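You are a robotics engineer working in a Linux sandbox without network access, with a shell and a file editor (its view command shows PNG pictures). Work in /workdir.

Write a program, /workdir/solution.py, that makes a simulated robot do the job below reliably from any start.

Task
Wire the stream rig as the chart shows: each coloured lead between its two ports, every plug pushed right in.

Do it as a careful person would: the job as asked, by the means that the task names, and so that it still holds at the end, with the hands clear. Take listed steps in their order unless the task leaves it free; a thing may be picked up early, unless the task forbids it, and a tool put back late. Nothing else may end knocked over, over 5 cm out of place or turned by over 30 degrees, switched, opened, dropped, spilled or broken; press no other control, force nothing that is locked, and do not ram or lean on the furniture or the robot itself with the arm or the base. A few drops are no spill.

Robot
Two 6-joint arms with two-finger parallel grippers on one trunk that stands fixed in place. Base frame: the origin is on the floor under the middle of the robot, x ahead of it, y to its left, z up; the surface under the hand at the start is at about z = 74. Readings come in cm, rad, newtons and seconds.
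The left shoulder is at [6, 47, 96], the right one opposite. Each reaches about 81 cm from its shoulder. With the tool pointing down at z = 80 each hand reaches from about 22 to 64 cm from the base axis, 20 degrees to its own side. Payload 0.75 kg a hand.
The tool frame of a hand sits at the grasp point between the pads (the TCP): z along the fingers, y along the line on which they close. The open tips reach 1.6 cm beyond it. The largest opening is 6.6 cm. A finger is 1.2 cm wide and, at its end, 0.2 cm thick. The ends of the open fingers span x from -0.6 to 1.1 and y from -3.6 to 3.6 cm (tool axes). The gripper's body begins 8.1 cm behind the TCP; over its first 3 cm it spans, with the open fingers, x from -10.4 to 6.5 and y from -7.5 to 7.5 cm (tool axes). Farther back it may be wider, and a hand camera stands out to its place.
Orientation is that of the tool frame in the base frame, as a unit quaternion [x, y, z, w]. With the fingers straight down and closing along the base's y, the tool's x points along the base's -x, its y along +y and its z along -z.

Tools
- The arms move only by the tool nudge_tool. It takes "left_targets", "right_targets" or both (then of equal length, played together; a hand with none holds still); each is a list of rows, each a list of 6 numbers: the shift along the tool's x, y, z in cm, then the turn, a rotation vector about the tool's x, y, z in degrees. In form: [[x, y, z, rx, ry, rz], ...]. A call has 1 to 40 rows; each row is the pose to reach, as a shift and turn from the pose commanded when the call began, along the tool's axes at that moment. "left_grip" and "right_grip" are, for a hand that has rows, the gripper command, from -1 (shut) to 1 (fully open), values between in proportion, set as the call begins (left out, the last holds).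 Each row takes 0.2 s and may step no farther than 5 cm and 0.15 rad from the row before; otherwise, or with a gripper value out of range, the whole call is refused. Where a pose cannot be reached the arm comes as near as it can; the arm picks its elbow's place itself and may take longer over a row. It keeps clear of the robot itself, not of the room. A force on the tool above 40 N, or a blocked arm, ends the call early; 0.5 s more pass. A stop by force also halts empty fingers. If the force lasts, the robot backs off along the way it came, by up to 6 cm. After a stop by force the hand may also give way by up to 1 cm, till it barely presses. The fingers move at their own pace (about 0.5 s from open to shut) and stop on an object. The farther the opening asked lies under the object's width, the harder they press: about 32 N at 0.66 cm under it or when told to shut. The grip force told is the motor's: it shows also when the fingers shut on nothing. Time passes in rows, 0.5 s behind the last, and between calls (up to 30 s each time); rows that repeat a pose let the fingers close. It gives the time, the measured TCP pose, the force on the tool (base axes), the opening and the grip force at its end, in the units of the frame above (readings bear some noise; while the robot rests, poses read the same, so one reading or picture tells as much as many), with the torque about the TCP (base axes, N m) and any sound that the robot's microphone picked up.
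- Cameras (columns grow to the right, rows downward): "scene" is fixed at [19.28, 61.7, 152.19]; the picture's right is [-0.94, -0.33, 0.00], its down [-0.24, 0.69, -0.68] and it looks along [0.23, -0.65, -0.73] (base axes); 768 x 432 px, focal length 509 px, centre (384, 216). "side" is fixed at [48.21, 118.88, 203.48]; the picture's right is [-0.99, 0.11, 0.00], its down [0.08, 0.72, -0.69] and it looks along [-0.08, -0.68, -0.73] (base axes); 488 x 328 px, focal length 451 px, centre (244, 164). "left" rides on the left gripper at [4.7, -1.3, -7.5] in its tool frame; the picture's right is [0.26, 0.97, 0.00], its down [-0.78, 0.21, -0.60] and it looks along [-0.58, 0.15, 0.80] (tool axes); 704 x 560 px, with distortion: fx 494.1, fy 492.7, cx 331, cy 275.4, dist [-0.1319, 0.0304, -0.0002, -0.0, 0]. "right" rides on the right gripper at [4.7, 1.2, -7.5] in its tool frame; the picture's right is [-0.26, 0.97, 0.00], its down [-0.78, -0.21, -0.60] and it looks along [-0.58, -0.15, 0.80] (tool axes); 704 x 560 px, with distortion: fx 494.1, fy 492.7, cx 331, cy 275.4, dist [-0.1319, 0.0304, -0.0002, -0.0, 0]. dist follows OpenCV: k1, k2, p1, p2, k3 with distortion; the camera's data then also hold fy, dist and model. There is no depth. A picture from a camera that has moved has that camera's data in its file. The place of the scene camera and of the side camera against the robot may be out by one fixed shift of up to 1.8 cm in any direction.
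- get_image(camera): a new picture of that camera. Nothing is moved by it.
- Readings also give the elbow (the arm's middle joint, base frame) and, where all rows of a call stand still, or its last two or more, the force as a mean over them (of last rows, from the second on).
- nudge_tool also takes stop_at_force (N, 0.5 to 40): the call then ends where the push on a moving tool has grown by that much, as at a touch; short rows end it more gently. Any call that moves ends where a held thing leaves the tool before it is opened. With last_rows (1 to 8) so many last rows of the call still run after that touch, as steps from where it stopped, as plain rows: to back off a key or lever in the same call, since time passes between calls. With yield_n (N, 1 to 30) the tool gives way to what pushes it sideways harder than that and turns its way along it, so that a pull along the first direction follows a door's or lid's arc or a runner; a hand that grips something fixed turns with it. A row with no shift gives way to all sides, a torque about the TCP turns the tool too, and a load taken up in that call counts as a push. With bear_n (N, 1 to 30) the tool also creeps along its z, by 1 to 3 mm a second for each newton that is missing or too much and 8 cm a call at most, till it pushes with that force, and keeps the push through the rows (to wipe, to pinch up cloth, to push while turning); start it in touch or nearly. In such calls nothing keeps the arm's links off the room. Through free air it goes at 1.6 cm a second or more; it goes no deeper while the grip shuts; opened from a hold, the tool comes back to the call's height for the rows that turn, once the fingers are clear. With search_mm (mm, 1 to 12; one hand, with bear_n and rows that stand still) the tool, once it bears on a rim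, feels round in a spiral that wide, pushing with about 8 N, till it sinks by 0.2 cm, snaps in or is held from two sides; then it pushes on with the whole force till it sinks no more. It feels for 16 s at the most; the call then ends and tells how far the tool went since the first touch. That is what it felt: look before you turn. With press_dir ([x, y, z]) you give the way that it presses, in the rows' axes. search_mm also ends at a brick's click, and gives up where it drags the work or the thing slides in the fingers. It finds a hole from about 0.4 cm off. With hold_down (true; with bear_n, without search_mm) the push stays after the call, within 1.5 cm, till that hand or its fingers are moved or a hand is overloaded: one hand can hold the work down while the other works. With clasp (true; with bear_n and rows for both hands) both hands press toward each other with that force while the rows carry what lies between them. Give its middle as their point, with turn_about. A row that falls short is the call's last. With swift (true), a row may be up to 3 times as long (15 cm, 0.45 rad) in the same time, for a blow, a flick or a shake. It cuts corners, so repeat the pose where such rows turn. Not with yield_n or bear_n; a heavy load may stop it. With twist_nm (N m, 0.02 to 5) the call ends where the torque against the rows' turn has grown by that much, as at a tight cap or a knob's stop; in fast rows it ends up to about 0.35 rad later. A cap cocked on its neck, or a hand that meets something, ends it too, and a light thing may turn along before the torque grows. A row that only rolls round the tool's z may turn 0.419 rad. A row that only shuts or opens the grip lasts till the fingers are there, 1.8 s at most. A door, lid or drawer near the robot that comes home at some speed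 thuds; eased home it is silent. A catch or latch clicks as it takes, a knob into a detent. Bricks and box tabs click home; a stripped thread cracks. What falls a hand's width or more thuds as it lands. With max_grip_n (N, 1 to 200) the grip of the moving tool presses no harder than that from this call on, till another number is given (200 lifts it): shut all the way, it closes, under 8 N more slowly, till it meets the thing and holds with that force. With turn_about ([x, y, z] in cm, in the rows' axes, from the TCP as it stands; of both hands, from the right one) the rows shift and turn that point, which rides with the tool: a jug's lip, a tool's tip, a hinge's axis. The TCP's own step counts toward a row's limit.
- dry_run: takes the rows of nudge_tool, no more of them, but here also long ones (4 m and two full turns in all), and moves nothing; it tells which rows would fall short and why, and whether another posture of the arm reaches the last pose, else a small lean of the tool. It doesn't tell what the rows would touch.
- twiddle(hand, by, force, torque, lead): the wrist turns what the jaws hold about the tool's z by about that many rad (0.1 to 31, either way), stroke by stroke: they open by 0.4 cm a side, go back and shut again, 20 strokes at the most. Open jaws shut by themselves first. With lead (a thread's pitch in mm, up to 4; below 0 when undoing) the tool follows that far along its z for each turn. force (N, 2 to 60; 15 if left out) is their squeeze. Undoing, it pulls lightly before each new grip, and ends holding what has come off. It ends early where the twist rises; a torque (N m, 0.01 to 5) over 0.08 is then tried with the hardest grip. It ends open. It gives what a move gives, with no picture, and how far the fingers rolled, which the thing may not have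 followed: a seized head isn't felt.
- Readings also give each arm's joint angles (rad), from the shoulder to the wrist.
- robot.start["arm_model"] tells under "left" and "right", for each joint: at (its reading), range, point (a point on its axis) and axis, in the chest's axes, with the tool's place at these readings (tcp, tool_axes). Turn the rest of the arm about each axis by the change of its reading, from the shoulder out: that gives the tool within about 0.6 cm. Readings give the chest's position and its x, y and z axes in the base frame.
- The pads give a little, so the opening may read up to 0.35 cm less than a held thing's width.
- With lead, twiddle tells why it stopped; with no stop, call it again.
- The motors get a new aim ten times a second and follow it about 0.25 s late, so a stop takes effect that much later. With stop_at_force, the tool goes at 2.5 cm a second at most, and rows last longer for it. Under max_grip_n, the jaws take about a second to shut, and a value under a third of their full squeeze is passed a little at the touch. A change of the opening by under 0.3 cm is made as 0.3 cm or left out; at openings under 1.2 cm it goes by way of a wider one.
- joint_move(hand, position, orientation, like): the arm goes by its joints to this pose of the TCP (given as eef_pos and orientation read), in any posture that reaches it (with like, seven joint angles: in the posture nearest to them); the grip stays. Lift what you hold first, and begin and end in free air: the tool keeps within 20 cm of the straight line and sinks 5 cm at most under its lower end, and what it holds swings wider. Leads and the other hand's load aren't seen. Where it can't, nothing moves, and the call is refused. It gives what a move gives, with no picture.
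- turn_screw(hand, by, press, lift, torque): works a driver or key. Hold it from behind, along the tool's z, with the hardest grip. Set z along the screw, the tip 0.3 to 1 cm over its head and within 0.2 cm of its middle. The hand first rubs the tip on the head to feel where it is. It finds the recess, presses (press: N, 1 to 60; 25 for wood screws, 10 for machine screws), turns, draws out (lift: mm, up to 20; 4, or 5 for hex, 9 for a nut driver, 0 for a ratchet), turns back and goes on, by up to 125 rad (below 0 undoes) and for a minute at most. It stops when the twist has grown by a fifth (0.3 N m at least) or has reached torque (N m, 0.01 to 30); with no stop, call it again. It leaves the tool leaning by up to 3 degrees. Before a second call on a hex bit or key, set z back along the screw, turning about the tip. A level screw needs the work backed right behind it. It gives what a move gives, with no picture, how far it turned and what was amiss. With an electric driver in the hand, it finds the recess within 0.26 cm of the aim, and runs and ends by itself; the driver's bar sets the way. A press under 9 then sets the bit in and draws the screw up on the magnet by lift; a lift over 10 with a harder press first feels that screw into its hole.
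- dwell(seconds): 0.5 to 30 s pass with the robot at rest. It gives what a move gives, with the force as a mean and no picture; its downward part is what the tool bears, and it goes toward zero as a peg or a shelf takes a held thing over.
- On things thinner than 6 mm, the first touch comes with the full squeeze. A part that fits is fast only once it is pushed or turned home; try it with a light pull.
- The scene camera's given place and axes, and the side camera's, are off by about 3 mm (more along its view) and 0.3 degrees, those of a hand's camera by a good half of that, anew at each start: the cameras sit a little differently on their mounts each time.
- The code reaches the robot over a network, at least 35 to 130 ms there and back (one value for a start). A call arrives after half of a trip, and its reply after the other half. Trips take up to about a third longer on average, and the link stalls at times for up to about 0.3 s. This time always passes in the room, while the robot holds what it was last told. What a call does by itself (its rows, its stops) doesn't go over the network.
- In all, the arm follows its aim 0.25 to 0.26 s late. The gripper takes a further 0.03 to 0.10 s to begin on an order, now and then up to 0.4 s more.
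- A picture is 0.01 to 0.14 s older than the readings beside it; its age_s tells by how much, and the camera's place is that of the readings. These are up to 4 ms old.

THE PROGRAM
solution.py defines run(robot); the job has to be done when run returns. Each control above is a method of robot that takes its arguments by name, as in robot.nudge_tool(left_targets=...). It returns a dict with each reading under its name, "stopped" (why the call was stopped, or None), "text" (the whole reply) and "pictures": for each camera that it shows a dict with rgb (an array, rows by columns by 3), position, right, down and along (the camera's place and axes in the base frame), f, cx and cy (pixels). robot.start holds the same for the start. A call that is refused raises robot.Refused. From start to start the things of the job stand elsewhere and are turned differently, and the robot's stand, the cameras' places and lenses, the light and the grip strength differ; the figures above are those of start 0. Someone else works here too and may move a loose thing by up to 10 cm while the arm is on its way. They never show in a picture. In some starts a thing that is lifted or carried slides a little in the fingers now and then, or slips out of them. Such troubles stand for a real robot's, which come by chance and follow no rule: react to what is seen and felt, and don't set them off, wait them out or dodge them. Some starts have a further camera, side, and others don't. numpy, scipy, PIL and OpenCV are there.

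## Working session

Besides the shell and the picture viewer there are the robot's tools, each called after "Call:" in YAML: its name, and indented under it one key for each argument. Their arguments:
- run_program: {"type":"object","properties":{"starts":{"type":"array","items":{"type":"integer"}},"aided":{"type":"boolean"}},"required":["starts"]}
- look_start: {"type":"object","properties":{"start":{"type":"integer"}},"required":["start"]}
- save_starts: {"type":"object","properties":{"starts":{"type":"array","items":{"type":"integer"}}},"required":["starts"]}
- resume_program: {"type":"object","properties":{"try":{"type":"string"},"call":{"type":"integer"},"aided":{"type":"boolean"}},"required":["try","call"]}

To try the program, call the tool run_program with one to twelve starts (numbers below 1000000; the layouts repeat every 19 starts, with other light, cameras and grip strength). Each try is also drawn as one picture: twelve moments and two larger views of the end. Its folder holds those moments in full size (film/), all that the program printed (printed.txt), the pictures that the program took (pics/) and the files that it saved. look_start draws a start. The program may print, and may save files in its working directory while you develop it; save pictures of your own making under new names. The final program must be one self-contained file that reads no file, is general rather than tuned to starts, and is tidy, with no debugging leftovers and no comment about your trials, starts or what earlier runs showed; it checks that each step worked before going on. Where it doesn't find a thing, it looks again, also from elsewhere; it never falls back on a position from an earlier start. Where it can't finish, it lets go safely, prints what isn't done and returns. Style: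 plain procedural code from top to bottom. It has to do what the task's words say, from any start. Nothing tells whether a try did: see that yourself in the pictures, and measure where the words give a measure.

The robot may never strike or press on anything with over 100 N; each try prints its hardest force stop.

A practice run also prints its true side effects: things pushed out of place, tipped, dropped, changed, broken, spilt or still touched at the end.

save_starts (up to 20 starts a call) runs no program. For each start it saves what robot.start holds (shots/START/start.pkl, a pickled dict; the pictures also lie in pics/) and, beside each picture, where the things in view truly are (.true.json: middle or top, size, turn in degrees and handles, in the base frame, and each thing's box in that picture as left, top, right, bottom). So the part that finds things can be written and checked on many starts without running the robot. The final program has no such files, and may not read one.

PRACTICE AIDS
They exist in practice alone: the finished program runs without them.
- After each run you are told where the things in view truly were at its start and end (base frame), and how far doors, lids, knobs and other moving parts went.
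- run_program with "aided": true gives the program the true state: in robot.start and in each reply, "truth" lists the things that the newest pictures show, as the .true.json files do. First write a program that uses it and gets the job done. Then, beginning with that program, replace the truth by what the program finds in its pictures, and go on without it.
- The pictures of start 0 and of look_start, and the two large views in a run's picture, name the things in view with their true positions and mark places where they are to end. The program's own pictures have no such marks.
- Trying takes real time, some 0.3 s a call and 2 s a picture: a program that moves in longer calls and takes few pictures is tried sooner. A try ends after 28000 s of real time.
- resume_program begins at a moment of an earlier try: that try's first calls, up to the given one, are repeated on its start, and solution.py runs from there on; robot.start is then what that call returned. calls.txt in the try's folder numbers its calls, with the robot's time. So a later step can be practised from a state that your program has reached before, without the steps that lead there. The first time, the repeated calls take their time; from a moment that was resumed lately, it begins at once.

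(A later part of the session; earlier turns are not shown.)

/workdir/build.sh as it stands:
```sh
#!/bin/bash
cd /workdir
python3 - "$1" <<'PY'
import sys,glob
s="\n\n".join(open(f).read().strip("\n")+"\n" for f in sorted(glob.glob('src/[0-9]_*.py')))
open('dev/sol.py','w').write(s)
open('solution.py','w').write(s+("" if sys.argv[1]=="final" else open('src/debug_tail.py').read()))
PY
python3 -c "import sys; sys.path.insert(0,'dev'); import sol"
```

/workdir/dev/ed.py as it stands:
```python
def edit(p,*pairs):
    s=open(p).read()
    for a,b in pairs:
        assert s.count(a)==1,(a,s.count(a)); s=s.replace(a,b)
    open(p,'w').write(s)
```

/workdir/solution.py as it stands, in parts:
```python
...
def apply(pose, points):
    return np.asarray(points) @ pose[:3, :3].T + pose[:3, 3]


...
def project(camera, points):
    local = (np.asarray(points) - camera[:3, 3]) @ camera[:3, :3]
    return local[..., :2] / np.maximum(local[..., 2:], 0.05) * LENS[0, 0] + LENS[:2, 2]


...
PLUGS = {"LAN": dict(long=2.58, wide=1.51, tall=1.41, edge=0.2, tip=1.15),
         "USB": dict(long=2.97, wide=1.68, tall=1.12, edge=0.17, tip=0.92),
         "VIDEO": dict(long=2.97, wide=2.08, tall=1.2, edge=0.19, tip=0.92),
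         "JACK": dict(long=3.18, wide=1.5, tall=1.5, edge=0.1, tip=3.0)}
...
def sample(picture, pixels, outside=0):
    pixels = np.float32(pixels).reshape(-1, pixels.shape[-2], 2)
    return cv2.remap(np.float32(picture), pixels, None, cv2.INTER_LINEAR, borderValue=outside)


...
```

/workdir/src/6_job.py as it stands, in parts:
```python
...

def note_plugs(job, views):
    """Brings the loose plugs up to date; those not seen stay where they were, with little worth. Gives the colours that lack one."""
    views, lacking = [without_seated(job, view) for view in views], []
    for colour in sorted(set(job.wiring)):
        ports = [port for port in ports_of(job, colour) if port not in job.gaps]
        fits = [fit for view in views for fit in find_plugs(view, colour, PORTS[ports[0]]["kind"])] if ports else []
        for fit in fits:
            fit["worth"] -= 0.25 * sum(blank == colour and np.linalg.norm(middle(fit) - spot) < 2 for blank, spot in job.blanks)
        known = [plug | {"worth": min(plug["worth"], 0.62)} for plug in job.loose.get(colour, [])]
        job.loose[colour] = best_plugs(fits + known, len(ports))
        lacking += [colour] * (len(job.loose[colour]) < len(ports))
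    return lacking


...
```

```bash
cd /workdir && sed -n 331,660p src/6_job.py; cat src/debug_tail.py; cat dev/exp9.py
```

```text
def before_port(job, distance):
    """The hand's pose with the plug's tip this far from its port, on a slant along which no joint has to turn back."""
    slant = 0.12 * max(0, distance - 0.6)
    pose = seat(job.held["port"], PLUGS[job.held["kind"]]["tip"] + distance)
    return carrying(job, shifted(pose, np.r_[0, -SIDE[job.held["hand"]] * slant, slant, 0, 0, 0]))


def line_up(job, aim):
    """Creeps up to the port and sets the tip into its mouth; gives the correction of poses and the joints' lag."""
    hand = job.held["hand"]
    go(job, hand, before_port(job, 3.2), 1.5)
    senses = np.sign(angles_for(job, hand, before_port(job, 0)) - angles_for(job, hand, before_port(job, 2)))
    lag = creep(job, hand, before_port(job, 1.9), senses * PLAY, senses, 1.0)
    lag = creep(job, hand, before_port(job, 1.3), lag, senses, 0.6)
    trim = frame(position=aim) @ see_held(job)[1]
    end = carrying(job, seat(job.held["port"]))
    if clearance(end, PLUGS[job.held["kind"]]["wide"] - 0.3) < 0.05 or posture(job, hand, end)[0] is None:
        raise Amiss(f"the {job.held['colour']} plug sits badly in the fingers")
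    for distance, gain in ((0.8, 0.5), (0.35, 0.5), (-0.3, 0)):
        lag = creep(job, hand, trim @ before_port(job, distance), lag, senses, gain)
    return trim, lag


def shove(job, trim, lag):
    """Pushes the held plug straight in, harder as long as it stands still; True if it was heard to snap home."""
    hand, tip = job.held["hand"], PLUGS[job.held["kind"]]["tip"]
    force, depth = 3, tip_of(job, trim)[0]
    for _ in range(14):
        if "snap" in job.reading["text"] or force > (12 if depth < 0.3 else 29):
            break
        goal = trim @ before_port(job, -min(tip, max(depth, 0) + 0.6))
        press(job, hand, goal, job.held["pose"][:3, 3], force, lag)
        before, depth = depth, tip_of(job, trim)[0]
        force = force + 5 if depth - before < 0.2 else max(3, force - 2)
    return "snap" in job.reading["text"]


def plug_in(job, entered):
    """Pushes the held plug home, lining it up anew as often as it sticks, and lets go of it; True if it was heard to snap."""
    hand, port, size = job.held["hand"], job.held["port"], PLUGS[job.held["kind"]]
    aim, jams = np.zeros(3), 0
    for _ in range(8):
        trim, lag = (see_held(job)[1], job.lag[hand]) if entered else line_up(job, aim)
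        snapped = shove(job, trim, lag)
        pose = seat(port) if snapped else see_held(job)[0]
        go(job, hand, tool_pose(job, hand), 0.7)
        if pose[0, 3] > -HOME:
            job.gaps[port] = 0
            let_go(job, hand)
            return snapped
        miss = apply(pose, [size["tip"], 0, 0]) - seat(port)[:3, 3]
        jams += miss[0] > 0.45
        entered = miss[0] > 0.45 and not entered
        if not entered:
            aim = np.clip(aim - 0.5 * miss * [0, 1, 1], -0.25, 0.25)
            go(job, hand, shifted(tool_pose(job, hand), np.r_[-miss[0] - 1.2, 0, 0, 0, 0, 0]), 1.0)
            if jams > 3 or jams > 1 and miss[0] > size["tip"] - 0.6:
                break
    raise Amiss(f"the {job.held['colour']} plug did not go into {PORTS[port]['name']}")


def put_down(job, place=None):
    """Lays the held plug on the table, at the given place or else under the hand and clear of the rig."""
    plug, hand = job.held, job.held["hand"]
    if job.reading[f"{hand}_width"] > 0.5:
        now = tool_pose(job, hand) @ plug["pose"]
        place = lying(plug["kind"], min(now[0, 3] - 1.5, -9), now[1, 3], heading(now)) if place is None else place
        goal = carrying(job, place)
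        swing(job, hand, raised(goal, tool_pose(job, hand)[2, 3]))
        settle(job, hand, raised(goal, goal[2, 3] + 0.15), 0.3, 2, 1.5)
        job.loose[plug["colour"]].append(plug | {"pose": place, "worth": 0.62})
    let_go(job, hand)


def choose_pinch(job, table, colour, line, stations, route_from):
    """The cheapest hand and route for pinching a cable at one of these points of its line, given with their costs."""
    others = np.max([cover for other, cover in table.covers.items() if other != colour], 0)
    options, best = [], (np.inf, None, None)
    for k, extra in stations:
        zone = apply(lying("JACK", *line[k], course(line, k)), np.mgrid[-2.4:-0.7:0.2, -1.6:1.7:0.2, :1].reshape(3, -1).T)
        extra += 12 * others[cell_of(zone)].mean() + 3 * (1 - table.covers[colour][cell_of(line[k])]) + 20 * max(0, overhang(line[k]) + 0.5)
        options += [(extra + max(1.5 * tilt, -2.5 * tilt), k, tilt, yaw) for tilt in np.radians([0, 15, 30, 42, -15, -25]) for yaw in (0, np.pi)]
    for extra, k, tilt, yaw in sorted(options):
        route = route_from(k, lying("JACK", *line[k], course(line, k) + yaw) @ hold("JACK", tilt, 0))
        for hand in HANDS:
            cost = np.inf if cramped(job, route[0]) or any(beneath(job, apply(pose, hand_points(PINCH))) for pose in route) else extra
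            cost += sum(2 * max(0, 1 - np.linalg.norm(step_between(pose, route[0]) / [3, 3, 3, 0.4, 0.4, 0.4])) for pose in job.slips[hand])
            for pose in route:
                cost += strain(job, hand, pose, PINCH) / 2 if cost < best[0] else 0
            if cost < best[0]:
                best = (cost, hand, route)
    return best


def take_cable(job, colour, hand, route):
    """Sets the fingertips on the table either side of a cable, pinches it and takes it along the route; back, if the way is barred."""
    take_turn(job, hand)
    job.checked.clear()
    job.slips[hand].append(route[0])
    travel(job, hand, raised(route[0], route[0][2, 3] + 3), PINCH)
    settle(job, hand, raised(route[0], route[0][2, 3] + 0.6), 0.35, 2, 1.2)
    go(job, hand, raised(route[0], route[0][2, 3] + 0.1), 1.2)
    nudge(job, hand, [[0.0] * 6] * 8, bear_n=2, press_dir=(-route[0][2, :3]).tolist())
    passed = [raised(route[0], route[0][2, 3] + 1)]
    try:
        if tool_pose(job, hand)[2, 3] > route[0][2, 3] + 0.8 or not 0.15 < grip(job, hand, 0) < 0.65:
            passed = []
            raise Amiss(f"the {colour} cable was not pinched properly")
        job.loose[colour] = []
        for pose in route[1:]:
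            swing(job, hand, pose, 2.0)
            passed.append(pose)
        job.slips[hand].pop()
    except Amiss:
        for pose in passed[::-1] if job.reading[f"{hand}_width"] > 0.15 else []:
            swing(job, hand, pose, 2.0)
        raise
    finally:
        let_go(job, hand)


def carry_route(line, k, grasp, y):
    """From a grasp at this point of a lead: up over its plugs, across to y, and down backward so that the plugs come to face the rig."""
    half = np.clip(len(line) // 2, k - 15, k + 15)
    ahead, hang = line[[half - 60, half + 60]].mean(0) - line[half], CELL * max(k, len(line) - k) - 1.7
    across, held = course(line, half, 20), frame(position=[*-line[k], 0]) @ grasp
    axis = wrapped(across + np.copysign(np.pi / 2, ahead @ [-np.sin(across), np.cos(across)]))
    y -= np.clip(0.5 * ahead @ [-np.sin(axis), np.cos(axis)], -3, 3)
    up = [frame(turn([0, lean, 0]), [*np.clip(line[k] + share * ahead, [APEX_X, -39], [-13, 39]), z])
          for share, z, lean in ((0.2, 7, 0), (0.7, 15, -0.2), (1.2, hang + 5, -0.4))]
    down = [frame(turn([0, lean, 0]) @ turn([0, 0, -axis]), [APEX_X + way, y, z])
            for way, z, lean in ((13, hang + 5, -0.4), (min(hang - 1, 20), hang + 1, -0.4), (min(hang - 7, 14), hang - 3.5, -0.2), (5, 9, 0), (0, 1, 0))]
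    return [grasp] + [pose @ held for pose in up + down]


def carry(job, table, colour, y):
    """Lifts a whole lead by its middle and lays it down at y, or as far toward there as one hand can take it.
    A lead whose middle can't be pinched is first drawn farther onto the table by a plug."""
    line, half = table.lines[colour], len(table.lines[colour]) // 2
    job.carries[colour] += 1
    job.misses[colour] += 1
    plugs = [plug for plug in table.plugs if plug["colour"] == colour and "lost" not in plug]
    reach = 15 if len(plugs) == 2 else half - 48
    stations = [(k, abs(k - half) / 4) for k in range(half - reach, half + reach + 1, 3) if overhang(line[k]) < 0.3]
    for share in (1, 0.8, 0.6, 0.4) if job.misses[colour] % 3 else ():
        goal = np.clip(line[half, 1] + share * (y - line[half, 1]), PLACES[0], PLACES[-1])
        _, hand, route = choose_pinch(job, table, colour, line, stations, lambda k, grasp: carry_route(line, k, grasp, goal))
        if hand:
            take_cable(job, colour, hand, route)
            for key in colour, *ports_of(job, colour):
                job.misses[key] = 0
            return
    plug = min(plugs, key=lambda plug: middle(plug)[0] + 5 * job.misses[plug["port"]])
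    pull = 4 + 1.5 * max(0, nearest_pinch(job) - line[half, 0])
    handle(job, table, plug, np.array([min(middle(plug)[0] + pull, -6), np.clip(middle(plug)[1], -28, 28), 0.5 * heading(plug["pose"])]))


def tug(job, table, plug):
    """Draws a plug that can't be taken as it lies into the open, or back onto the table, by its cable."""
    colour, x = plug["colour"], middle(plug)[0]
    shift, lift = (12, 12) if overhang(middle(plug)) > -2 else (-6, 1) if x > -14 else (4, 1)
    line = table.lines[colour][::1 if plug["port"] == ports_of(job, colour)[0] else -1]

    def route_from(k, grasp):
        held, spin = frame(position=[*-line[k], 0]) @ grasp, turn([0, 0, np.clip(-wrapped(course(line, k) + np.pi), -1, 1)])
        there = [max(line[k, 0] + shift, APEX_X) if shift < 0 else min(line[k, 0] + shift, -10), np.clip(line[k, 1], lift - 42, 42 - lift)]
        return [grasp, raised(grasp, grasp[2, 3] + lift), frame(spin, [*there, lift]) @ held, frame(spin, [*there, 1]) @ held]
    _, hand, route = choose_pinch(job, table, colour, line, [(k, k / 20) for k in range(40, len(line) - 50, 5)], route_from)
    if hand is None:
        raise Amiss(f"the {colour} lead is out of reach")
    take_cable(job, colour, hand, route)


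def move_plug(job, plug, place=None, height=CARRY_Z):
    """Takes a loose plug at this height to the given pose on the table, or else into its port."""
    colour, port, size = plug["colour"], plug["port"], PLUGS[plug["kind"]]
    target, lift = seat(port) if place is None else place, 0.6 if job.misses[port] % 3 else 0.2
    plug, view = find_again(job, plug, *choose_grip(job, plug, target)[1:])
    job.misses[port] += 1
    _, hand, tilt = choose_grip(job, plug, target, [view["hand"]])
    if hand is None:
        raise Amiss(f"the {colour} plug is out of reach")
    entry, back = overlay(view, plug)
    while back < 6 and beneath(job, apply(upright(plug), np.mgrid[-size["long"]:size["tip"] + 0.4:0.3, -0.8:0.9:0.8, :1].reshape(3, -1).T - [back, 0, 0])):
        back += 0.5
    job.checked.clear()
    take_hold(job, hand, plug, tilt, finger_room(view, plug) if entry is None else (0.7, 0.7), entry, lift)
    job.offers[port] += place is None
    job.misses[port] = 2 if place is None and job.offers[port] % 2 == 0 else 0
    job.loose[colour] = [other for other in job.loose[colour] if np.linalg.norm(middle(other) - middle(plug)) > 1]
    if back:
        go(job, hand, frame(position=upright(plug)[:3, :3] @ [-back, 0, 0.1]) @ tool_pose(job, hand), 1.5)
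    go(job, hand, raised(tool_pose(job, hand), height), 2.0)
    if place is not None:
        job.laid[port].append(middle(plug | {"pose": place})[:2])
        return put_down(job, place)
    swing(job, hand, raised(before_port(job, 4), height))
    if not plug_in(job, False):
        job.silent.add(port)
    job.misses[port] = job.offers[port] = 0
    inspect(job, port)


def handle(job, table, plug, spot=None):
    """Takes a loose plug to its port or to about this spot (x, y, yaw); one that is hard to take is first laid better, or tugged."""
    port = plug["port"]
    awkward, y, home = job.misses[port] % 3, middle(plug)[1], PORTS[port]["y"]
    if spot is None and (awkward or choose_grip(job, plug, seat(port))[1] is None):
        spot = np.array([LAID_X, np.median([y + np.clip(home - y, -3, 3), home, -rig_pose(job)[1, 3]]), 0.5 * heading(plug["pose"])])
    place = None if spot is None else resting_place(job, table, plug, spot)
    if "lost" in plug or spot is not None and place is None or awkward == 2 or abs(plug["pose"][2, 2]) < 0.5 and not awkward:
        job.misses[port] += 1
        tug(job, table, plug)
    else:
        move_plug(job, plug, place)


def rescue(job, table):
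    """Brings back a plug that hangs over the table's edge; False if there is none."""
    for number, plug in enumerate(table.plugs):
        if "lost" in plug and overhang(middle(plug)) > 0 and job.rescues[plug["colour"]] < 9:
            job.rescues[plug["colour"]] += 1
            if table.plugs[number ^ 1]["port"] in job.gaps or job.rescues[plug["colour"]] % 4 == 0:
                tug(job, table, plug)
            else:
                carry(job, table, plug["colour"], np.clip(middle(table.plugs[number ^ 1])[1], -27, 27))
            return True
    return False


def unhook(job, table):
    """Undoes a crossing between leads that are wound round each other; False if there is none that can be undone."""
    for _, number, spot in unhookings(job, table)[:40] if job.unhooked.total() < 12 else ():
        plug = table.plugs[number]
        place = lying(plug["kind"], *spot)
        if choose_grip(job, plug, place)[1]:
            job.unhooked[plug["port"]] += 1
            move_plug(job, plug, place, 8.0 if job.gaps else 5.5)
            return True
    return False


def ajar(job):
    """The ports whose plugs need another push: they stand out, did not snap, or at the very end are not quite snug."""
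    return [port for port, gap in job.gaps.items()
            if port in job.silent or gap > (SNUG if len(job.gaps) == len(PORTS) and port not in job.pushed else HOME)]


def push_again(job, port):
    """Takes hold of a plug that is in its port and pushes it home."""
    inspect(job, port)
    if port in ajar(job):
        job.silent.discard(port)
        job.pushed |= {port} if len(job.gaps) == len(PORTS) else set()
        plug = seated(job, port)
        _, hand, tilt = choose_grip(job, plug, seat(port))
        if hand is None:
            raise Amiss(f"{PORTS[port]['name']} is out of reach")
        take_turn(job, hand)
        travel(job, hand, lookout(plug["pose"] @ hold(plug["kind"], tilt)))
        take_hold(job, hand, plug, tilt, (0.55, 0.55))
        del job.gaps[port]
        job.checked.clear()
        plug_in(job, True)
        inspect(job, port)


def next_step(job):
    """Does whatever comes next; True once every plug has been seen to be home."""
    unchecked = sorted(set(job.gaps) - job.checked)
    if job.wiring is None:
        find_bearings(job)
    elif ajar(job):
        push_again(job, ajar(job)[0])
    elif len(job.gaps) < len(PORTS):
        table = survey(job)
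        for plug, y in [] if rescue(job, table) or unhook(job, table) else plan(job, table)[:1]:
            if y is None:
                handle(job, table, plug)
            else:
                carry(job, table, plug["colour"], y)
    elif unchecked:
        inspect(job, unchecked[unchecked[1:2] == [unchecked[0] + 1]])
    else:
        return True


def recover(job):
    """Lays down what is held, or else just lets go of it."""
    if job.held:
        hand = job.held["hand"]
        try:
            put_down(job)
        except Amiss:
            grip(job, hand, 3.2)
            job.held = None


def withdraw(job):
    """Takes both hands up and clear of the work."""
    for hand in HANDS:
        try:
            park(job, hand)
        except Amiss as trouble:
            print(f"The {hand} hand could not be parked: {trouble}.")


def run(robot):
    job = SimpleNamespace(robot=robot, reading=robot.start, arms={hand: load_arm(robot.start, hand) for hand in HANDS},
                          lag={hand: np.zeros(6) for hand in HANDS}, errors=np.zeros(28), doubt=np.diag(PRIOR ** 2), sightings=[],
                          wiring=None, gaps={}, checked=set(), loose={}, blanks=[], held=None, misses=Counter(), carries=Counter(),
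                          unhooked=Counter(), offers=Counter(), rescues=Counter(), silent=set(), pushed=set(), searches=0,
                          slips=defaultdict(list), laid=defaultdict(list))
    done, last_trouble = False, None
    for _ in range(STEPS):
        try:
            done = next_step(job)
        except Exception as trouble:
            last_trouble = trouble
            recover(job)
        if done:
            break
    withdraw(job)
    if done:
        print("Every plug was seen to be home in its port.")
    else:
        print("Not done:", ", ".join(port["name"] for k, port in enumerate(PORTS) if job.gaps.get(k, 1) > HOME) or "the last check",
              f"(last trouble: {last_trouble}).")

# ---------------- development wrapper ----------------
import resource, pickle, time, sys, traceback
np.set_printoptions(precision=2, suppress=True, linewidth=200)
_LOG, _TR, _JOB, _V, _TABLES = [], open("trace.txt", "w"), [], [], []
def _t(*a): print(*a, file=_TR, flush=True)
def _ypr(p): return np.degrees(Rotation.from_matrix(p[:3, :3]).as_euler("ZYX"))
def _wrap(name, after=None, before=None):
    f = globals()[name]
    def g(*a, **k):
        if before: before(*a, **k)
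        r = f(*a, **k)
        if after: after(r, *a, **k)
        return r
    globals()[name] = g
def _caller():
    n = [f.name for f in traceback.extract_stack() if f.name not in ("g", "_caller", "<lambda>", "drive", "next_step", "<listcomp>") and not f.name.startswith("_a")]
    return "/".join(n[n.index("_run") + 2:][-3:]) if "_run" in n else ""
def _a_study(v, job, hand, pic):
    if not _JOB: _JOB.append(job)
    ok, jpg = cv2.imencode(".jpg", pic["rgb"], [cv2.IMWRITE_JPEG_QUALITY, 98, cv2.IMWRITE_JPEG_SAMPLING_FACTOR, cv2.IMWRITE_JPEG_SAMPLING_FACTOR_444])
    _LOG.append(dict(tag=_caller(), hand=hand, pic={k: x for k, x in pic.items() if k != "rgb"}, png=jpg, camera=v["camera"], tool=v["camera"] @ inverse(mount(job, hand)),
                     width=job.reading[hand + "_width"], gaps=dict(job.gaps), held=job.held and dict(job.held), fits=[], errors=job.errors.copy(), clock=job.reading["clock"]))
    v["id"] = len(_LOG) - 1
    d = step_between(v["guess"], v["camera"]) if "guess" in v else np.zeros(6)
    _t(f"   pic {v['id']} {hand[0]} {_LOG[-1]['tag']} marks {v['marks']} {v['sure']}", d[:3])
def _a_nudge(stop, job, hand, rows, opening=None, **k):
    r = job.reading; T = tool_pose(job, hand); e = Rotation.from_matrix(T[:3, :3] @ DOWN.T).as_euler("ZXY", degrees=True)
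    extra = " ".join(l for l in r["text"].split("\n") if not l.startswith(("left", "right", "chest", "clock", "stop")))
    if job.held and job.held["hand"] == hand:
        P = T @ job.held["pose"]; extra += f" | tip {apply(P, [PLUGS[job.held['kind']]['tip'], 0, 0]) - seat(job.held['port'])[:3, 3]} {_ypr(P).round(1)}"
    _t(f"      {r['clock']:.1f} {hand[0]} {_caller()}", T[:3, 3], (e * [1, 1, -1]).round(0), "F", np.round(r[hand + "_contact_force"]), "w", r[hand + "_width"], (stop or "")[:80], extra)
def _nm(p): return ("K" if p["colour"] == "black" else p["colour"][0].upper()) + ("lr"[p["port"] != _JOB[0].wiring.index(p["colour"])] if "port" in p else "")
def _pl(p): return f"{_nm(p)}({middle(p)[0]:.1f},{middle(p)[1]:.1f},{heading(p['pose']) * 57.3:.0f}{'E' * int(abs(p['pose'][2, 2]) < .5)};{p.get('worth', 0):.2f})"
def _a_note(r, job, views):
    for v in views: _LOG[v["id"]]["fits"] += [(p["kind"], p["pose"], 1) for ps in job.loose.values() for p in ps]
    _t("   loose", " ".join(_pl(p) for ps in job.loose.values() for p in ps), "lacking", r)
_FITS = []
def _a_fit(fit, v, *a, **k): _FITS.append((v["id"], fit)); del _FITS[:-12]
def _best(n):
    k, fit = max([f for f in _FITS[-n:] if f[0] == _FITS[-1][0]], key=lambda f: f[1]["match"]); _LOG[k]["fits"].append((fit["kind"], fit["pose"], fit["match"]))
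    return f"at {fit['pose'][:3, 3]} ypr {_ypr(fit['pose']).round(1)} match {fit['match']:.2f} seen {fit['seen']:.2f}"
def _a_gap(r, job, v, port, outs):
    s = _best(len(outs))
    if len(outs) > 1 or r is None or r > 0.3: _t("   gap", "near" if len(outs) > 1 else "far", job.wiring[port], port, r and round(r, 2), s)
def _a_survey(T, job):
    cs = [_nm(p)[0] for p in T.plugs[::2]]; live = [any(p["port"] not in job.gaps for p in T.plugs[k:k + 2]) for k in range(0, len(T.plugs), 2)]
    _TABLES.append(dict(plugs=T.plugs, lines=T.lines, under=T.under, passes=T.passes, crowded=T.crowded, pics=[k for k, e in enumerate(_LOG) if e["tag"].startswith("survey/look")][-2:], gaps=dict(job.gaps), clock=job.reading["clock"], errors=job.errors.copy(), arms=job.arms))
    _t(f"   plan #{len(_TABLES) - 1} | un", *[f"{cs[a]}<{cs[b]}" for a, b in zip(*np.nonzero(T.under)) if live[a] or live[b]], *["lost" + _nm(p) for p in T.plugs if "lost" in p])
def _a_plan(r, job, T): _t(f"   moves {getattr(job, 'plan_cost', 0):.1f}", " ".join(_nm(p) + ("" if y is None else ">%d" % y) for p, y in r))
_wrap("survey", _a_survey)
def _a_again(r, job, plug, hand, tilt):
    _LOG[r[1]["id"]]["fits"].append((r[0]["kind"], r[0]["pose"], 1)); _t("   again", _pl(r[0]), "z", r[0]["pose"][2, 3].round(2), _ypr(r[0]["pose"]).round(0))
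_wrap("study", _a_study); _wrap("nudge", _a_nudge); _wrap("note_plugs", _a_note); _wrap("fit_plug", _a_fit); _wrap("gap_at", _a_gap); _wrap("plan", _a_plan); _wrap("find_again", _a_again)
_wrap("see_held", lambda r, job: _t("   held", _best(12), "shift", (inverse(_V[0]) @ job.held["pose"])[:3, 3], _ypr(inverse(_V[0]) @ job.held["pose"]).round(1)), lambda job: _V.__setitem__(slice(None), [job.held["pose"]]))
_wrap("handle", before=lambda job, table, plug, place=None: _t(f"== {job.reading['clock']:.0f}s", _pl(plug)))
_wrap("move_plug", before=lambda job, plug, place=None, height=None: height and _t(f"== {job.reading['clock']:.0f}s UNHOOK", _pl(plug)))
_wrap("carry", before=lambda job, table, colour, y: _t(f"== {job.reading['clock']:.0f}s carry {colour} %.0f,%.0f>%.0f" % (*table.lines[colour][len(table.lines[colour]) // 2], y)))
_wrap("tug", before=lambda job, table, plug: _t("   drag"))
_wrap("take_cable", before=lambda job, colour, hand, route: _t("   pinch", hand, route[0][:3, 3], route[-1][:3, 3]))
_wrap("push_again", before=lambda job, port: _t(f"== {job.reading['clock']:.0f}s push_again", port, job.gaps[port]))
_wrap("take_hold", before=lambda job, hand, plug, tilt, room, entry=None, lift=0.2: _t("   take", hand, round(np.degrees(tilt)), np.array(room), lift))
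_wrap("overlay", lambda r, view, plug: (r[0] is not None or r[1]) and _t("   overlay", view["id"], r[0] is not None and "%.1f,%.1f" % tuple(r[0][:2]), "%.1f" % r[1]))
_wrap("put_down", before=lambda job, place=None: _t("   put", None if place is None else "%.1f,%.1f,%d" % (*middle(job.held | {"pose": place})[:2], heading(place) * 57.3)))
_wrap("shove", lambda r, job, trim, lag: _t("   shove", job.held["port"], job.held["kind"], r))
_wrap("recover", before=lambda job: sys.exc_info()[0] is not Amiss and (_t("!! AMISS BUG", traceback.format_exc()), print(traceback.format_exc()[-400:])))
_init = Amiss.__init__
def _amiss(self, *a): _t("!! AMISS", *a); _init(self, *a)
Amiss.__init__ = _amiss
_main = run
def _run(robot):
    t = time.time()
    try: _main(robot)
    finally:
        pickle.dump(_LOG, open("log.pkl", "wb")); pickle.dump(_TABLES, open("tables.pkl", "wb"))
        print(f"real {time.time() - t:.0f}s cpu {time.process_time():.0f}s pics {len(_LOG)} rss {resource.getrusage(resource.RUSAGE_SELF).ru_maxrss // 1024}")
        if _JOB: _t("rig", rig_pose(_JOB[0])[:3, 3], _JOB[0].errors[3], "gaps", {k: round(g, 2) for k, g in sorted(_JOB[0].gaps.items())})
run = _run

def _main(robot):
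    global PLACES
    job = SimpleNamespace(robot=robot, reading=robot.start, arms={hand: load_arm(robot.start, hand) for hand in HANDS},
                          lag={hand: np.zeros(6) for hand in HANDS}, errors=np.zeros(28), doubt=np.diag(PRIOR ** 2), sightings=[],
                          wiring=None, gaps={}, checked=set(), loose={}, blanks=[], held=None, misses=Counter(), carries=Counter(), unhooked=Counter(),
                          offers=Counter(), rescues=Counter(), silent=set(), pushed=set(), searches=0, slips=defaultdict(list), laid=defaultdict(list))
    find_bearings(job); usual = PLACES
    table = survey(job)
    for colour, side, how in (("blue", 1, "end"), ("green", -1, "edge"), ("orange", -1, "end"), ("red", 1, "edge")):
        try:
            a, b = [p for p in table.plugs if p["colour"] == colour][::side]
            y = middle(a)[1]
            if abs(y) < 26:
                carry(job, table, colour, side * 32); table = survey(job); a, b = [p for p in table.plugs if p["colour"] == colour][::side]
            move_plug(job, a, lying(a["kind"], -14, side * 48.5, side * 1.0) if how == "end" else lying(a["kind"], -31, side * 42, side * 1.5), 5)
        except Amiss:
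            recover(job)
        for _ in range(5):
            try:
                table = survey(job)
                if not rescue(job, table): break
            except Amiss:
                recover(job)
    survey(job)
```

```bash
cd /workdir && PYTHONPATH=dev python3 - <<'E'
from ed import edit
edit('src/6_job.py',
('''def note_plugs(job, views):
    """Brings the loose plugs up to date; those not seen stay where they were, with little worth. Gives the colours that lack one."""
''','''def gone(view, plug):
    """Whether the place where this plug lay is in plain sight and shows next to nothing of its colour."""
    spots = np.mgrid[0.4 - PLUGS[plug["kind"]]["long"]:-0.3:0.3, -0.5:0.6:0.25, :1].reshape(3, -1).T
    pixels = project(view["camera"], apply(plug["pose"], spots))
    return sample(view["clear"], pixels).min() > 0.99 and sample(view[plug["colour"]], pixels).mean() < 0.15


def note_plugs(job, views):
    """Brings the loose plugs up to date; hidden ones stay where they were, with little worth. Gives the colours that lack one."""
'''),
('''for plug in job.loose.get(colour, [])]
''','''for plug in job.loose.get(colour, []) if not any(gone(view, plug) for view in views)]
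'''))
E
./build.sh dbg && cat dev/exp9.py >> solution.py
```

```text
(no output)
```

Call:
run_program:
  starts: [1,6,7,16]

```text
start 1: the program ran to its end; ended at 223 s after 148 calls; force stops 0; side effects: none; picture: runs/035_start1/film.png
truly, at the start (base frame, cm): blue lead middle [33.4, 28.0, 74.3]; blue plug middle [44.0, 26.2, 74.7], turned -114.0 degrees; blue plug middle [41.9, 21.4, 74.7], turned -114.0 degrees; red lead middle [34.5, 16.2, 74.3]; red plug middle [44.5, 13.5, 74.5], turned -120.0 degrees; red plug middle [41.9, 9.0, 74.5], turned -120.0 degrees; black lead middle [30.7, 0.1, 74.3]; black plug middle [40.4, 3.3, 74.6], turned -86.0 degrees; black plug middle [40.8, -1.9, 74.6], turned -86.0 degrees; purple lead middle [29.0, -11.3, 74.3]; purple plug middle [38.5, -7.1, 74.5], turned -81.0 degrees; purple plug middle [39.4, -12.3, 74.5], turned -81.0 degrees; yellow lead middle [30.2, -23.5, 74.3]; yellow plug middle [38.7, -17.5, 74.7], turned -67.0 degrees; yellow plug middle [40.1, -21.1, 74.7], turned -63.0 degrees; orange lead middle [28.7, -33.0, 74.7]
truly, at the end (base frame, cm): blue lead middle [29.5, 20.2, 74.3]; blue plug middle [43.4, 15.9, 74.7], turned -118.0 degrees; blue plug middle [26.4, 9.1, 74.7], turned -158.0 degrees; red lead middle [25.8, 20.7, 74.5]; red plug middle [24.1, 33.2, 74.5], turned -10.0 degrees; red plug middle [38.9, 21.8, 74.6], turned -77.0 degrees; black lead middle [30.7, 0.1, 74.3]; black plug middle [40.4, 3.3, 74.6], turned -86.0 degrees; black plug middle [40.8, -1.9, 74.6], turned -86.0 degrees; purple lead middle [29.0, -11.3, 74.3]; purple plug middle [38.5, -7.1, 74.5], turned -81.0 degrees; purple plug middle [39.4, -12.3, 74.5], turned -81.0 degrees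; yellow lead middle [30.2, -23.5, 74.3]; yellow plug middle [38.7, -17.5, 74.7], turned -67.0 degrees; yellow plug middle [40.1, -21.1, 74.7], turned -63.0 degrees; orange lead middle [32.2, -51.6, 69.9]
real 248s cpu 31s pics 38 rss 315

start 6: the program ran to its end; ended at 226 s after 149 calls; force stops 1, the hardest at 40 N; side effects: none; picture: runs/035_start6/film.png
truly, at the start (base frame, cm): blue lead middle [26.9, 25.7, 74.3]; blue plug middle [37.2, 28.8, 74.7], turned -88.0 degrees; blue plug middle [37.4, 23.6, 74.7], turned -88.0 degrees; red lead middle [35.7, 31.2, 74.4]; red plug middle [46.0, 31.4, 74.5], turned -104.0 degrees; red plug middle [44.7, 26.3, 74.5], turned -104.0 degrees; black lead middle [36.1, 16.0, 74.3]; black plug middle [46.1, 18.4, 74.6], turned -91.0 degrees; black plug middle [46.0, 13.2, 74.6], turned -91.0 degrees; purple lead middle [34.4, 2.6, 74.3]; purple plug middle [43.5, 7.6, 74.5], turned -75.0 degrees; purple plug middle [44.8, 2.6, 74.5], turned -75.0 degrees; yellow lead middle [27.2, -1.0, 74.4]; yellow plug middle [37.6, -2.1, 74.7], turned -108.0 degrees; yellow plug middle [35.8, -7.0, 74.7], turned -112.0 degrees; orange lead middle [33.9, -10.4, 74.3]
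truly, at the end (base frame, cm): blue lead middle [28.7, 39.9, 74.3]; blue plug middle [38.8, 37.1, 74.7], turned -117.0 degrees; blue plug middle [37.8, 35.6, 74.7], turned -103.0 degrees; red lead middle [28.8, 38.4, 74.5]; red plug middle [39.0, 42.1, 74.6], turned -86.0 degrees; red plug middle [38.3, 33.9, 74.5], turned -100.0 degrees; black lead middle [36.1, 16.0, 74.3]; black plug middle [46.1, 18.4, 74.6], turned -91.0 degrees; black plug middle [46.0, 13.2, 74.6], turned -91.0 degrees; purple lead middle [34.4, 2.6, 74.3]; purple plug middle [43.5, 7.6, 74.5], turned -75.0 degrees; purple plug middle [44.8, 2.6, 74.5], turned -75.0 degrees; yellow lead middle [27.2, -1.0, 74.4]; yellow plug middle [37.6, -2.1, 74.7], turned -108.0 degrees; yellow plug middle [35.8, -7.0, 74.7], turned -112.0 degrees; orange lead middle [29.7, -37.4, 69.5]
real 247s cpu 30s pics 32 rss 273

start 7: the program ran to its end; ended at 338 s after 222 calls; force stops 0; side effects: none; picture: runs/035_start7/film.png
truly, at the start (base frame, cm): blue lead middle [29.9, 28.9, 74.3]; blue plug middle [40.5, 30.0, 74.7], turned -98.0 degrees; blue plug middle [39.8, 24.8, 74.7], turned -98.0 degrees; red lead middle [36.7, 16.8, 74.3]; red plug middle [46.9, 18.9, 74.5], turned -93.0 degrees; red plug middle [46.6, 13.7, 74.5], turned -93.0 degrees; black lead middle [33.7, 8.2, 74.3]; black plug middle [43.9, 9.5, 74.6], turned -98.0 degrees; black plug middle [43.2, 4.3, 74.6], turned -98.0 degrees; purple lead middle [34.0, 0.0, 74.4]; purple plug middle [44.2, -2.4, 74.5], turned -118.0 degrees; purple plug middle [41.3, -7.6, 74.6], turned -122.0 degrees; yellow lead middle [40.0, -8.3, 74.3]; yellow plug middle [50.4, -9.3, 74.7], turned -111.0 degrees; yellow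 plug middle [48.7, -14.2, 74.7], turned -110.0 degrees; orange lead middle [32.4, -23.7, 74.3]
truly, at the end (base frame, cm): blue lead middle [36.0, 21.7, 74.5]; blue plug middle [46.7, 28.9, 74.7], turned 136.0 degrees; blue plug middle [36.3, 31.1, 74.7], turned 144.0 degrees; red lead middle [25.8, 22.3, 68.5]; red plug middle [25.0, 22.1, 53.0], turned 11.0 degrees; red plug middle [37.9, 25.1, 74.8], turned 53.0 degrees; black lead middle [33.7, 8.2, 74.3]; black plug middle [43.9, 9.4, 74.6], turned -97.0 degrees; black plug middle [43.2, 4.3, 74.6], turned -98.0 degrees; purple lead middle [34.0, 0.0, 74.4]; purple plug middle [44.2, -2.4, 74.5], turned -118.0 degrees; purple plug middle [41.3, -7.6, 74.6], turned -122.0 degrees; yellow lead middle [40.0, -8.3, 74.3]; yellow plug middle [50.4, -9.3, 74.7], turned -111.0 degrees; yellow plug middle [48.7, -14.2, 74.7], turned -110.0 degrees; orange lead middle [39.1, -49.0, 69.0]
real 412s cpu 46s pics 58 rss 321

start 16: the program ran to its end; ended at 479 s after 316 calls; force stops 0; side effects: rig green lead a on the floor; picture: runs/035_start16/film.png
truly, at the start (base frame, cm): blue lead middle [39.7, 34.0, 74.3]; blue plug middle [50.4, 33.6, 74.7], turned -106.0 degrees; blue plug middle [48.9, 28.6, 74.7], turned -106.0 degrees; red lead middle [32.8, 17.7, 74.3]; red plug middle [41.6, 23.0, 74.5], turned -72.0 degrees; red plug middle [43.2, 18.2, 74.5], turned -77.0 degrees; black lead middle [41.4, 12.9, 74.3]; black plug middle [51.4, 14.6, 74.6], turned -95.0 degrees; black plug middle [51.0, 9.5, 74.6], turned -95.0 degrees; purple lead middle [35.0, 0.3, 74.3]; purple plug middle [45.1, 3.0, 74.5], turned -89.0 degrees; purple plug middle [45.2, -2.2, 74.5], turned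 -89.0 degrees; yellow lead middle [38.7, -9.2, 74.3]; yellow plug middle [49.0, -7.5, 74.7], turned -95.0 degrees; yellow plug middle [48.6, -12.7, 74.7], turned -95.0 degrees; orange lead middle [38.7, -16.1, 74.3]
truly, at the end (base frame, cm): blue lead middle [32.1, 31.6, 74.3]; blue plug middle [43.8, 27.8, 74.7], turned -126.0 degrees; blue plug middle [35.8, 22.0, 74.7], turned -127.0 degrees; red lead middle [35.4, 30.2, 74.8]; red plug middle [47.4, 25.6, 74.9], turned -119.0 degrees; red plug middle [38.2, 22.5, 74.5], turned -126.0 degrees; black lead middle [41.4, 12.7, 74.3]; black plug middle [51.4, 14.6, 74.6], turned -94.0 degrees; black plug middle [51.0, 9.5, 74.6], turned -95.0 degrees; purple lead middle [35.0, 0.3, 74.3]; purple plug middle [45.1, 3.0, 74.5], turned -89.0 degrees; purple plug middle [45.2, -2.2, 74.5], turned -89.0 degrees; yellow lead middle [38.7, -9.2, 74.3]; yellow plug middle [49.0, -7.5, 74.7], turned -95.0 degrees; yellow plug middle [48.6, -12.7, 74.7], turned -95.0 degrees; orange lead middle [39.1, -43.8, 69.0]
real 740s cpu 67s pics 98 rss 331
```

```bash
cd /workdir/dev && cat sq.py | head -40; for s in 1 6 7 16; do echo "=== $s"; grep -v "^      \|pic \|loose\|again\|take \|held" ../runs/035_start$s/trace.txt | cut -c1-170 | head -60; done
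```

```text
import sys,re,glob,subprocess,os
# short summary: only steps with trouble
for d in sorted(glob.glob(f'/workdir/runs/{sys.argv[1]}_start*'),key=lambda d:int(d.split('start')[1])):
    tag=os.path.basename(d); L=subprocess.run(['python3','sm.py',tag],capture_output=True,text=True,env=os.environ|{'N':'200'}).stdout.split('\n')[1:-1]
    bad=[l for l in L if re.search(r'\[|<[a-z]|DRAG|UNHOOK|lost|lack|put|gap|far|push_again| - - ',l)]
    print('##',tag,'layout',int(tag.split('start')[1])%19,'steps',len(L),'carries',sum('>' in l.split()[2] for l in L if len(l.split())>2),open(d+'/printed.txt').read().strip().split('\n')[-2][:60])
    for l in bad[:int(os.environ.get('M',12))]: print('  ',l[:140])
=== 1
   plan #0 | un
== 34s UNHOOK Bl(-4.9,34.3,-23;0.98)
   put -14.0,48.5,57
   gap near blue 0 None at [ 0.   35.2   4.05] ypr [0. 0. 0.] match 0.00 seen 0.94
   gap near blue 0 None at [ 0.   35.2   4.05] ypr [0. 0. 0.] match 0.00 seen 0.94
   gap near blue 4 None at [-0.85 14.4   4.05] ypr [ 0. -0. -0.] match 0.15 seen 0.91
   gap near blue 4 None at [-0.67 14.4   4.05] ypr [-0.1 -0.   0. ] match 0.21 seen 0.64
   plan #1 | un lostBl
== 82s carry blue -16,49>27
   pinch left [-13.65  43.06   1.6 ] [-26.01  27.     2.6 ]
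   plan #2 | un
== 122s UNHOOK Gr(-5.8,-37.9,-8;0.98)
   put -31.0,-42.0,-85
   plan #3 | un G<O
== 141s UNHOOK Or(-11.0,-26.2,-16;0.98)
   put -14.0,-48.5,-57
   plan #4 | un G<O
== 162s carry red -20,27>32
   pinch left [-19.97  27.27   1.6 ] [-26.    31.76   2.6 ]
   plan #5 | un B<R G<O
== 199s UNHOOK Rl(-10.4,37.5,7;0.99)
   put -31.0,42.0,85
   plan #6 | un B<R G<O
   plan #7 | un B<R G<O
rig [48.82 -7.85 73.95] 0.0022529544201620737 gaps {}
=== 6
   plan #0 | un B<R P<Y
== 35s carry blue -28,18>32
   pinch left [-26.55  15.78   1.56] [-25.7   31.67   2.56]
   plan #1 | un P<Y
== 70s UNHOOK Bl(-9.9,31.9,-18;0.98)
   put -14.0,48.5,57
   plan #2 | un P<Y
== 94s UNHOOK Gr(-9.4,-40.2,7;0.98)
   put -31.0,-42.0,-85
   plan #3 | un P<Y
== 117s carry orange -21,-15>-32
   pinch right [-20.77 -15.32   1.6 ] [-26.   -31.87   2.6 ]
   plan #4 | un G<O P<Y
== 155s UNHOOK Or(-11.4,-38.2,-11;0.99)
   put -14.0,-48.5,-57
   plan #5 | un G<O P<Y
== 177s carry red -19,25>32
   pinch left [-19.21  24.35   1.74] [-26.01  31.45   2.74]
   plan #6 | un B<R G<O P<Y
== 207s UNHOOK Rl(-9.8,34.6,-1;0.99)
!! AMISS a finger landed on something beside the red plug
   plan #7 | un B<R G<O O<G P<Y
   plan #8 | un B<R G<O O<G P<Y
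rig [49.04  6.37 74.05] -0.012163254127432535 gaps {}
=== 7
   plan #0 | un Y<P
== 35s UNHOOK Bl(-13.4,33.1,-6;0.98)
   put -14.0,48.5,57
   gap near blue 0 None at [ 0.   35.2   4.05] ypr [0. 0. 0.] match 0.00 seen 0.92
   gap near blue 0 None at [ 0.   35.2   4.05] ypr [0. 0. 0.] match 0.00 seen 0.93
   gap near blue 4 None at [-0.9  14.4   4.05] ypr [-0. -0.  0.] match 0.15 seen 0.90
   gap near blue 4 None at [-0.69 14.4   4.05] ypr [-0. -0. -0.] match 0.21 seen 0.65
   plan #1 | un Y<P lostBl
== 79s carry blue -20,48>27
   pinch left [-17.77  43.14   1.6 ] [-25.99  26.79   2.6 ]
   plan #2 | un R<B Y<P
== 118s UNHOOK Gr(-8.5,-37.7,-19;0.98)
   put -31.0,-42.0,-85
   gap near green 10 None at [  0.   -15.2    4.05] ypr [0. 0. 0.] match 0.00 seen 0.92
   gap near green 10 None at [  0.   -15.2    4.05] ypr [0. 0. 0.] match 0.00 seen 0.75
   gap near green 12 None at [  0.   -26.5    4.05] ypr [0. 0. 0.] match 0.00 seen 0.92
   gap near green 12 None at [  0.   -26.5    4.05] ypr [0. 0. 0.] match 0.00 seen 0.84
   plan #3 | un R<B Y<P lostGr
== 161s carry green -34,-33>-27
   pinch right [-26.2  -33.44   1.56] [-25.97 -27.44   2.56]
   plan #4 | un O<G R<B Y<P
== 196s carry orange -28,-20>-32
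   pinch right [-26.64 -18.41   1.61] [-25.85 -32.04   2.61]
   plan #5 | un G<O R<B Y<P
== 230s UNHOOK Or(-11.5,-35.0,10;0.98)
   put -14.0,-48.5,-57
   plan #6 | un R<B Y<P
== 251s carry red -23,20>32
   pinch left [-23.57  19.14   1.74] [-25.98  31.58   2.74]
   plan #7 | un B<R Y<P
== 280s UNHOOK Rl(-9.3,35.6,-1;0.98)
   put -31.0,42.0,85
   plan #8 | un B<R Y<P
   gap near red 3 None at [ 0.   20.4   4.05] ypr [0. 0. 0.] match 0.00 seen 0.91
   gap near red 3 None at [ 0.   20.4   4.05] ypr [0. 0. 0.] match 0.00 seen 0.78
   gap near red 7 None at [ 0.   -0.4   4.05] ypr [0. 0. 0.] match 0.00 seen 0.00
   gap near red 7 None at [ 0.   -0.4   4.05] ypr [0. 0. 0.] match 0.00 seen 0.02
   plan #9 | un B<R Y<P lostOr lostRr
rig [53.59 -3.24 73.76] 0.00021478402861309506 gaps {}
=== 16
   plan #0 | un
== 34s UNHOOK Bl(-3.5,31.7,-15;0.98)
   put -14.0,48.5,57
   gap near blue 0 None at [ 0.   35.2   4.05] ypr [0. 0. 0.] match 0.00 seen 0.90
   gap near blue 0 None at [ 0.   35.2   4.05] ypr [0. 0. 0.] match 0.00 seen 0.94
   gap near blue 4 None at [-0.91 14.4   4.05] ypr [ 0. -0. -0.] match 0.16 seen 0.89
   gap near blue 4 None at [-0.67 14.4   4.05] ypr [-0. -0.  0.] match 0.24 seen 0.51
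   plan #1 | un lostBl
== 82s carry blue -13,49>27
   pinch left [-11.88  43.45   1.6 ] [-25.99  26.91   2.6 ]
   plan #2 | un
== 122s UNHOOK Gr(-16.5,-32.3,6;0.98)
   put -31.0,-42.0,-85
   gap near green 10 None at [  0.   -15.2    4.05] ypr [0. 0. 0.] match 0.00 seen 0.91
   gap near green 10 None at [  0.   -15.2    4.05] ypr [0. 0. 0.] match 0.00 seen 0.75
   gap near green 12 None at [  0.   -26.5    4.05] ypr [0. 0. 0.] match 0.00 seen 0.91
   gap near green 12 None at [  0.   -26.5    4.05] ypr [0. 0. 0.] match 0.00 seen 0.92
   plan #3 | un
== 171s carry orange -21,-16>-32
   pinch right [-21.04 -16.22   1.6 ] [-26.   -32.28   2.6 ]
   gap near green 10 None at [  0.   -15.2    4.05] ypr [0. 0. 0.] match 0.00 seen 0.93
   gap near green 10 None at [  0.   -15.2    4.05] ypr [0. 0. 0.] match 0.00 seen 0.85
   gap near green 12 None at [  0.   -26.5    4.05] ypr [0. 0. 0.] match 0.00 seen 0.91
   gap near green 12 None at [  0.   -26.5    4.05] ypr [0. 0. 0.] match 0.00 seen 0.91
   plan #4 | un
== 236s UNHOOK Or(-11.2,-37.7,-7;0.62)
   put -14.0,-48.5,-57
   gap near green 10 None at [  0.   -15.2    4.05] ypr [0. 0. 0.] match 0.00 seen 0.91
   gap near green 10 None at [  0.   -15.2    4.05] ypr [0. 0. 0.] match 0.00 seen 0.80
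   gap near green 12 None at [  0.   -26.5    4.05] ypr [0. 0. 0.] match 0.00 seen 0.92
   gap near green 12 None at [  0.   -26.5    4.05] ypr [0. 0. 0.] match 0.00 seen 0.90
   plan #5 | un
== 282s carry red -27,14>32
   pinch left [-26.76  13.34   1.74] [-26.02  31.47   2.74]
   gap near green 10 None at [  0.   -15.2    4.05] ypr [0. 0. 0.] match 0.00 seen 0.91
   gap near green 10 None at [  0.   -15.2    4.05] ypr [0. 0. 0.] match 0.00 seen 0.77
   gap near green 12 None at [  0.   -26.5    4.05] ypr [0. 0. 0.] match 0.00 seen 0.90
   gap near green 12 None at [  0.   -26.5    4.05] ypr [0. 0. 0.] match 0.00 seen 0.93
   plan #6 | un B<R lostOr
== 339s UNHOOK Rl(-9.4,34.2,-2;0.99)
   put -31.0,42.0,85
   gap near red 3 None at [ 0.   20.4   4.05] ypr [0. 0. 0.] match 0.00 seen 0.91
   gap near red 3 None at [ 0.   20.4   4.05] ypr [0. 0. 0.] match 0.00 seen 0.88
   gap near red 7 None at [ 0.   -0.4   4.05] ypr [0. 0. 0.] match 0.00 seen 0.00
   gap near red 7 None at [ 0.   -0.4   4.05] ypr [0. 0. 0.] match 0.00 seen 0.01
   plan #7 | un B<R lostRl
== 387s carry red -30,31>27
   pinch left [-25.02  30.79   1.61] [-25.97  26.72   2.61]
   gap near green 10 None at [  0.   -15.2    4.05] ypr [0. 0. 0.] match 0.00 seen 0.93
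   gap near green 10 None at [  0.   -15.2    4.05] ypr [0. 0. 0.] match 0.00 seen 0.86
   gap near green 12 None at [  0.   -26.5    4.05] ypr [0. 0. 0.] match 0.00 seen 0.92
   gap near green 12 None at [  0.   -26.5    4.05] ypr [0. 0. 0.] match 0.00 seen 0.84
   plan #8 | un B<R
   gap near green 10 None at [  0.   -15.2    4.05] ypr [0. 0. 0.] match 0.00 seen 0.92
   gap near green 10 None at [  0.   -15.2    4.05] ypr [0. 0. 0.] match 0.00 seen 0.78
   gap near green 12 None at [  0.   -26.5    4.05] ypr [0. 0. 0.] match 0.00 seen 0.91
   gap near green 12 None at [  0.   -26.5    4.05] ypr [0. 0. 0.] match 0.00 seen 0.87
   plan #9 | un B<R
rig [53.28  1.28 74.2 ] -0.013729847721412548 gaps {}
```

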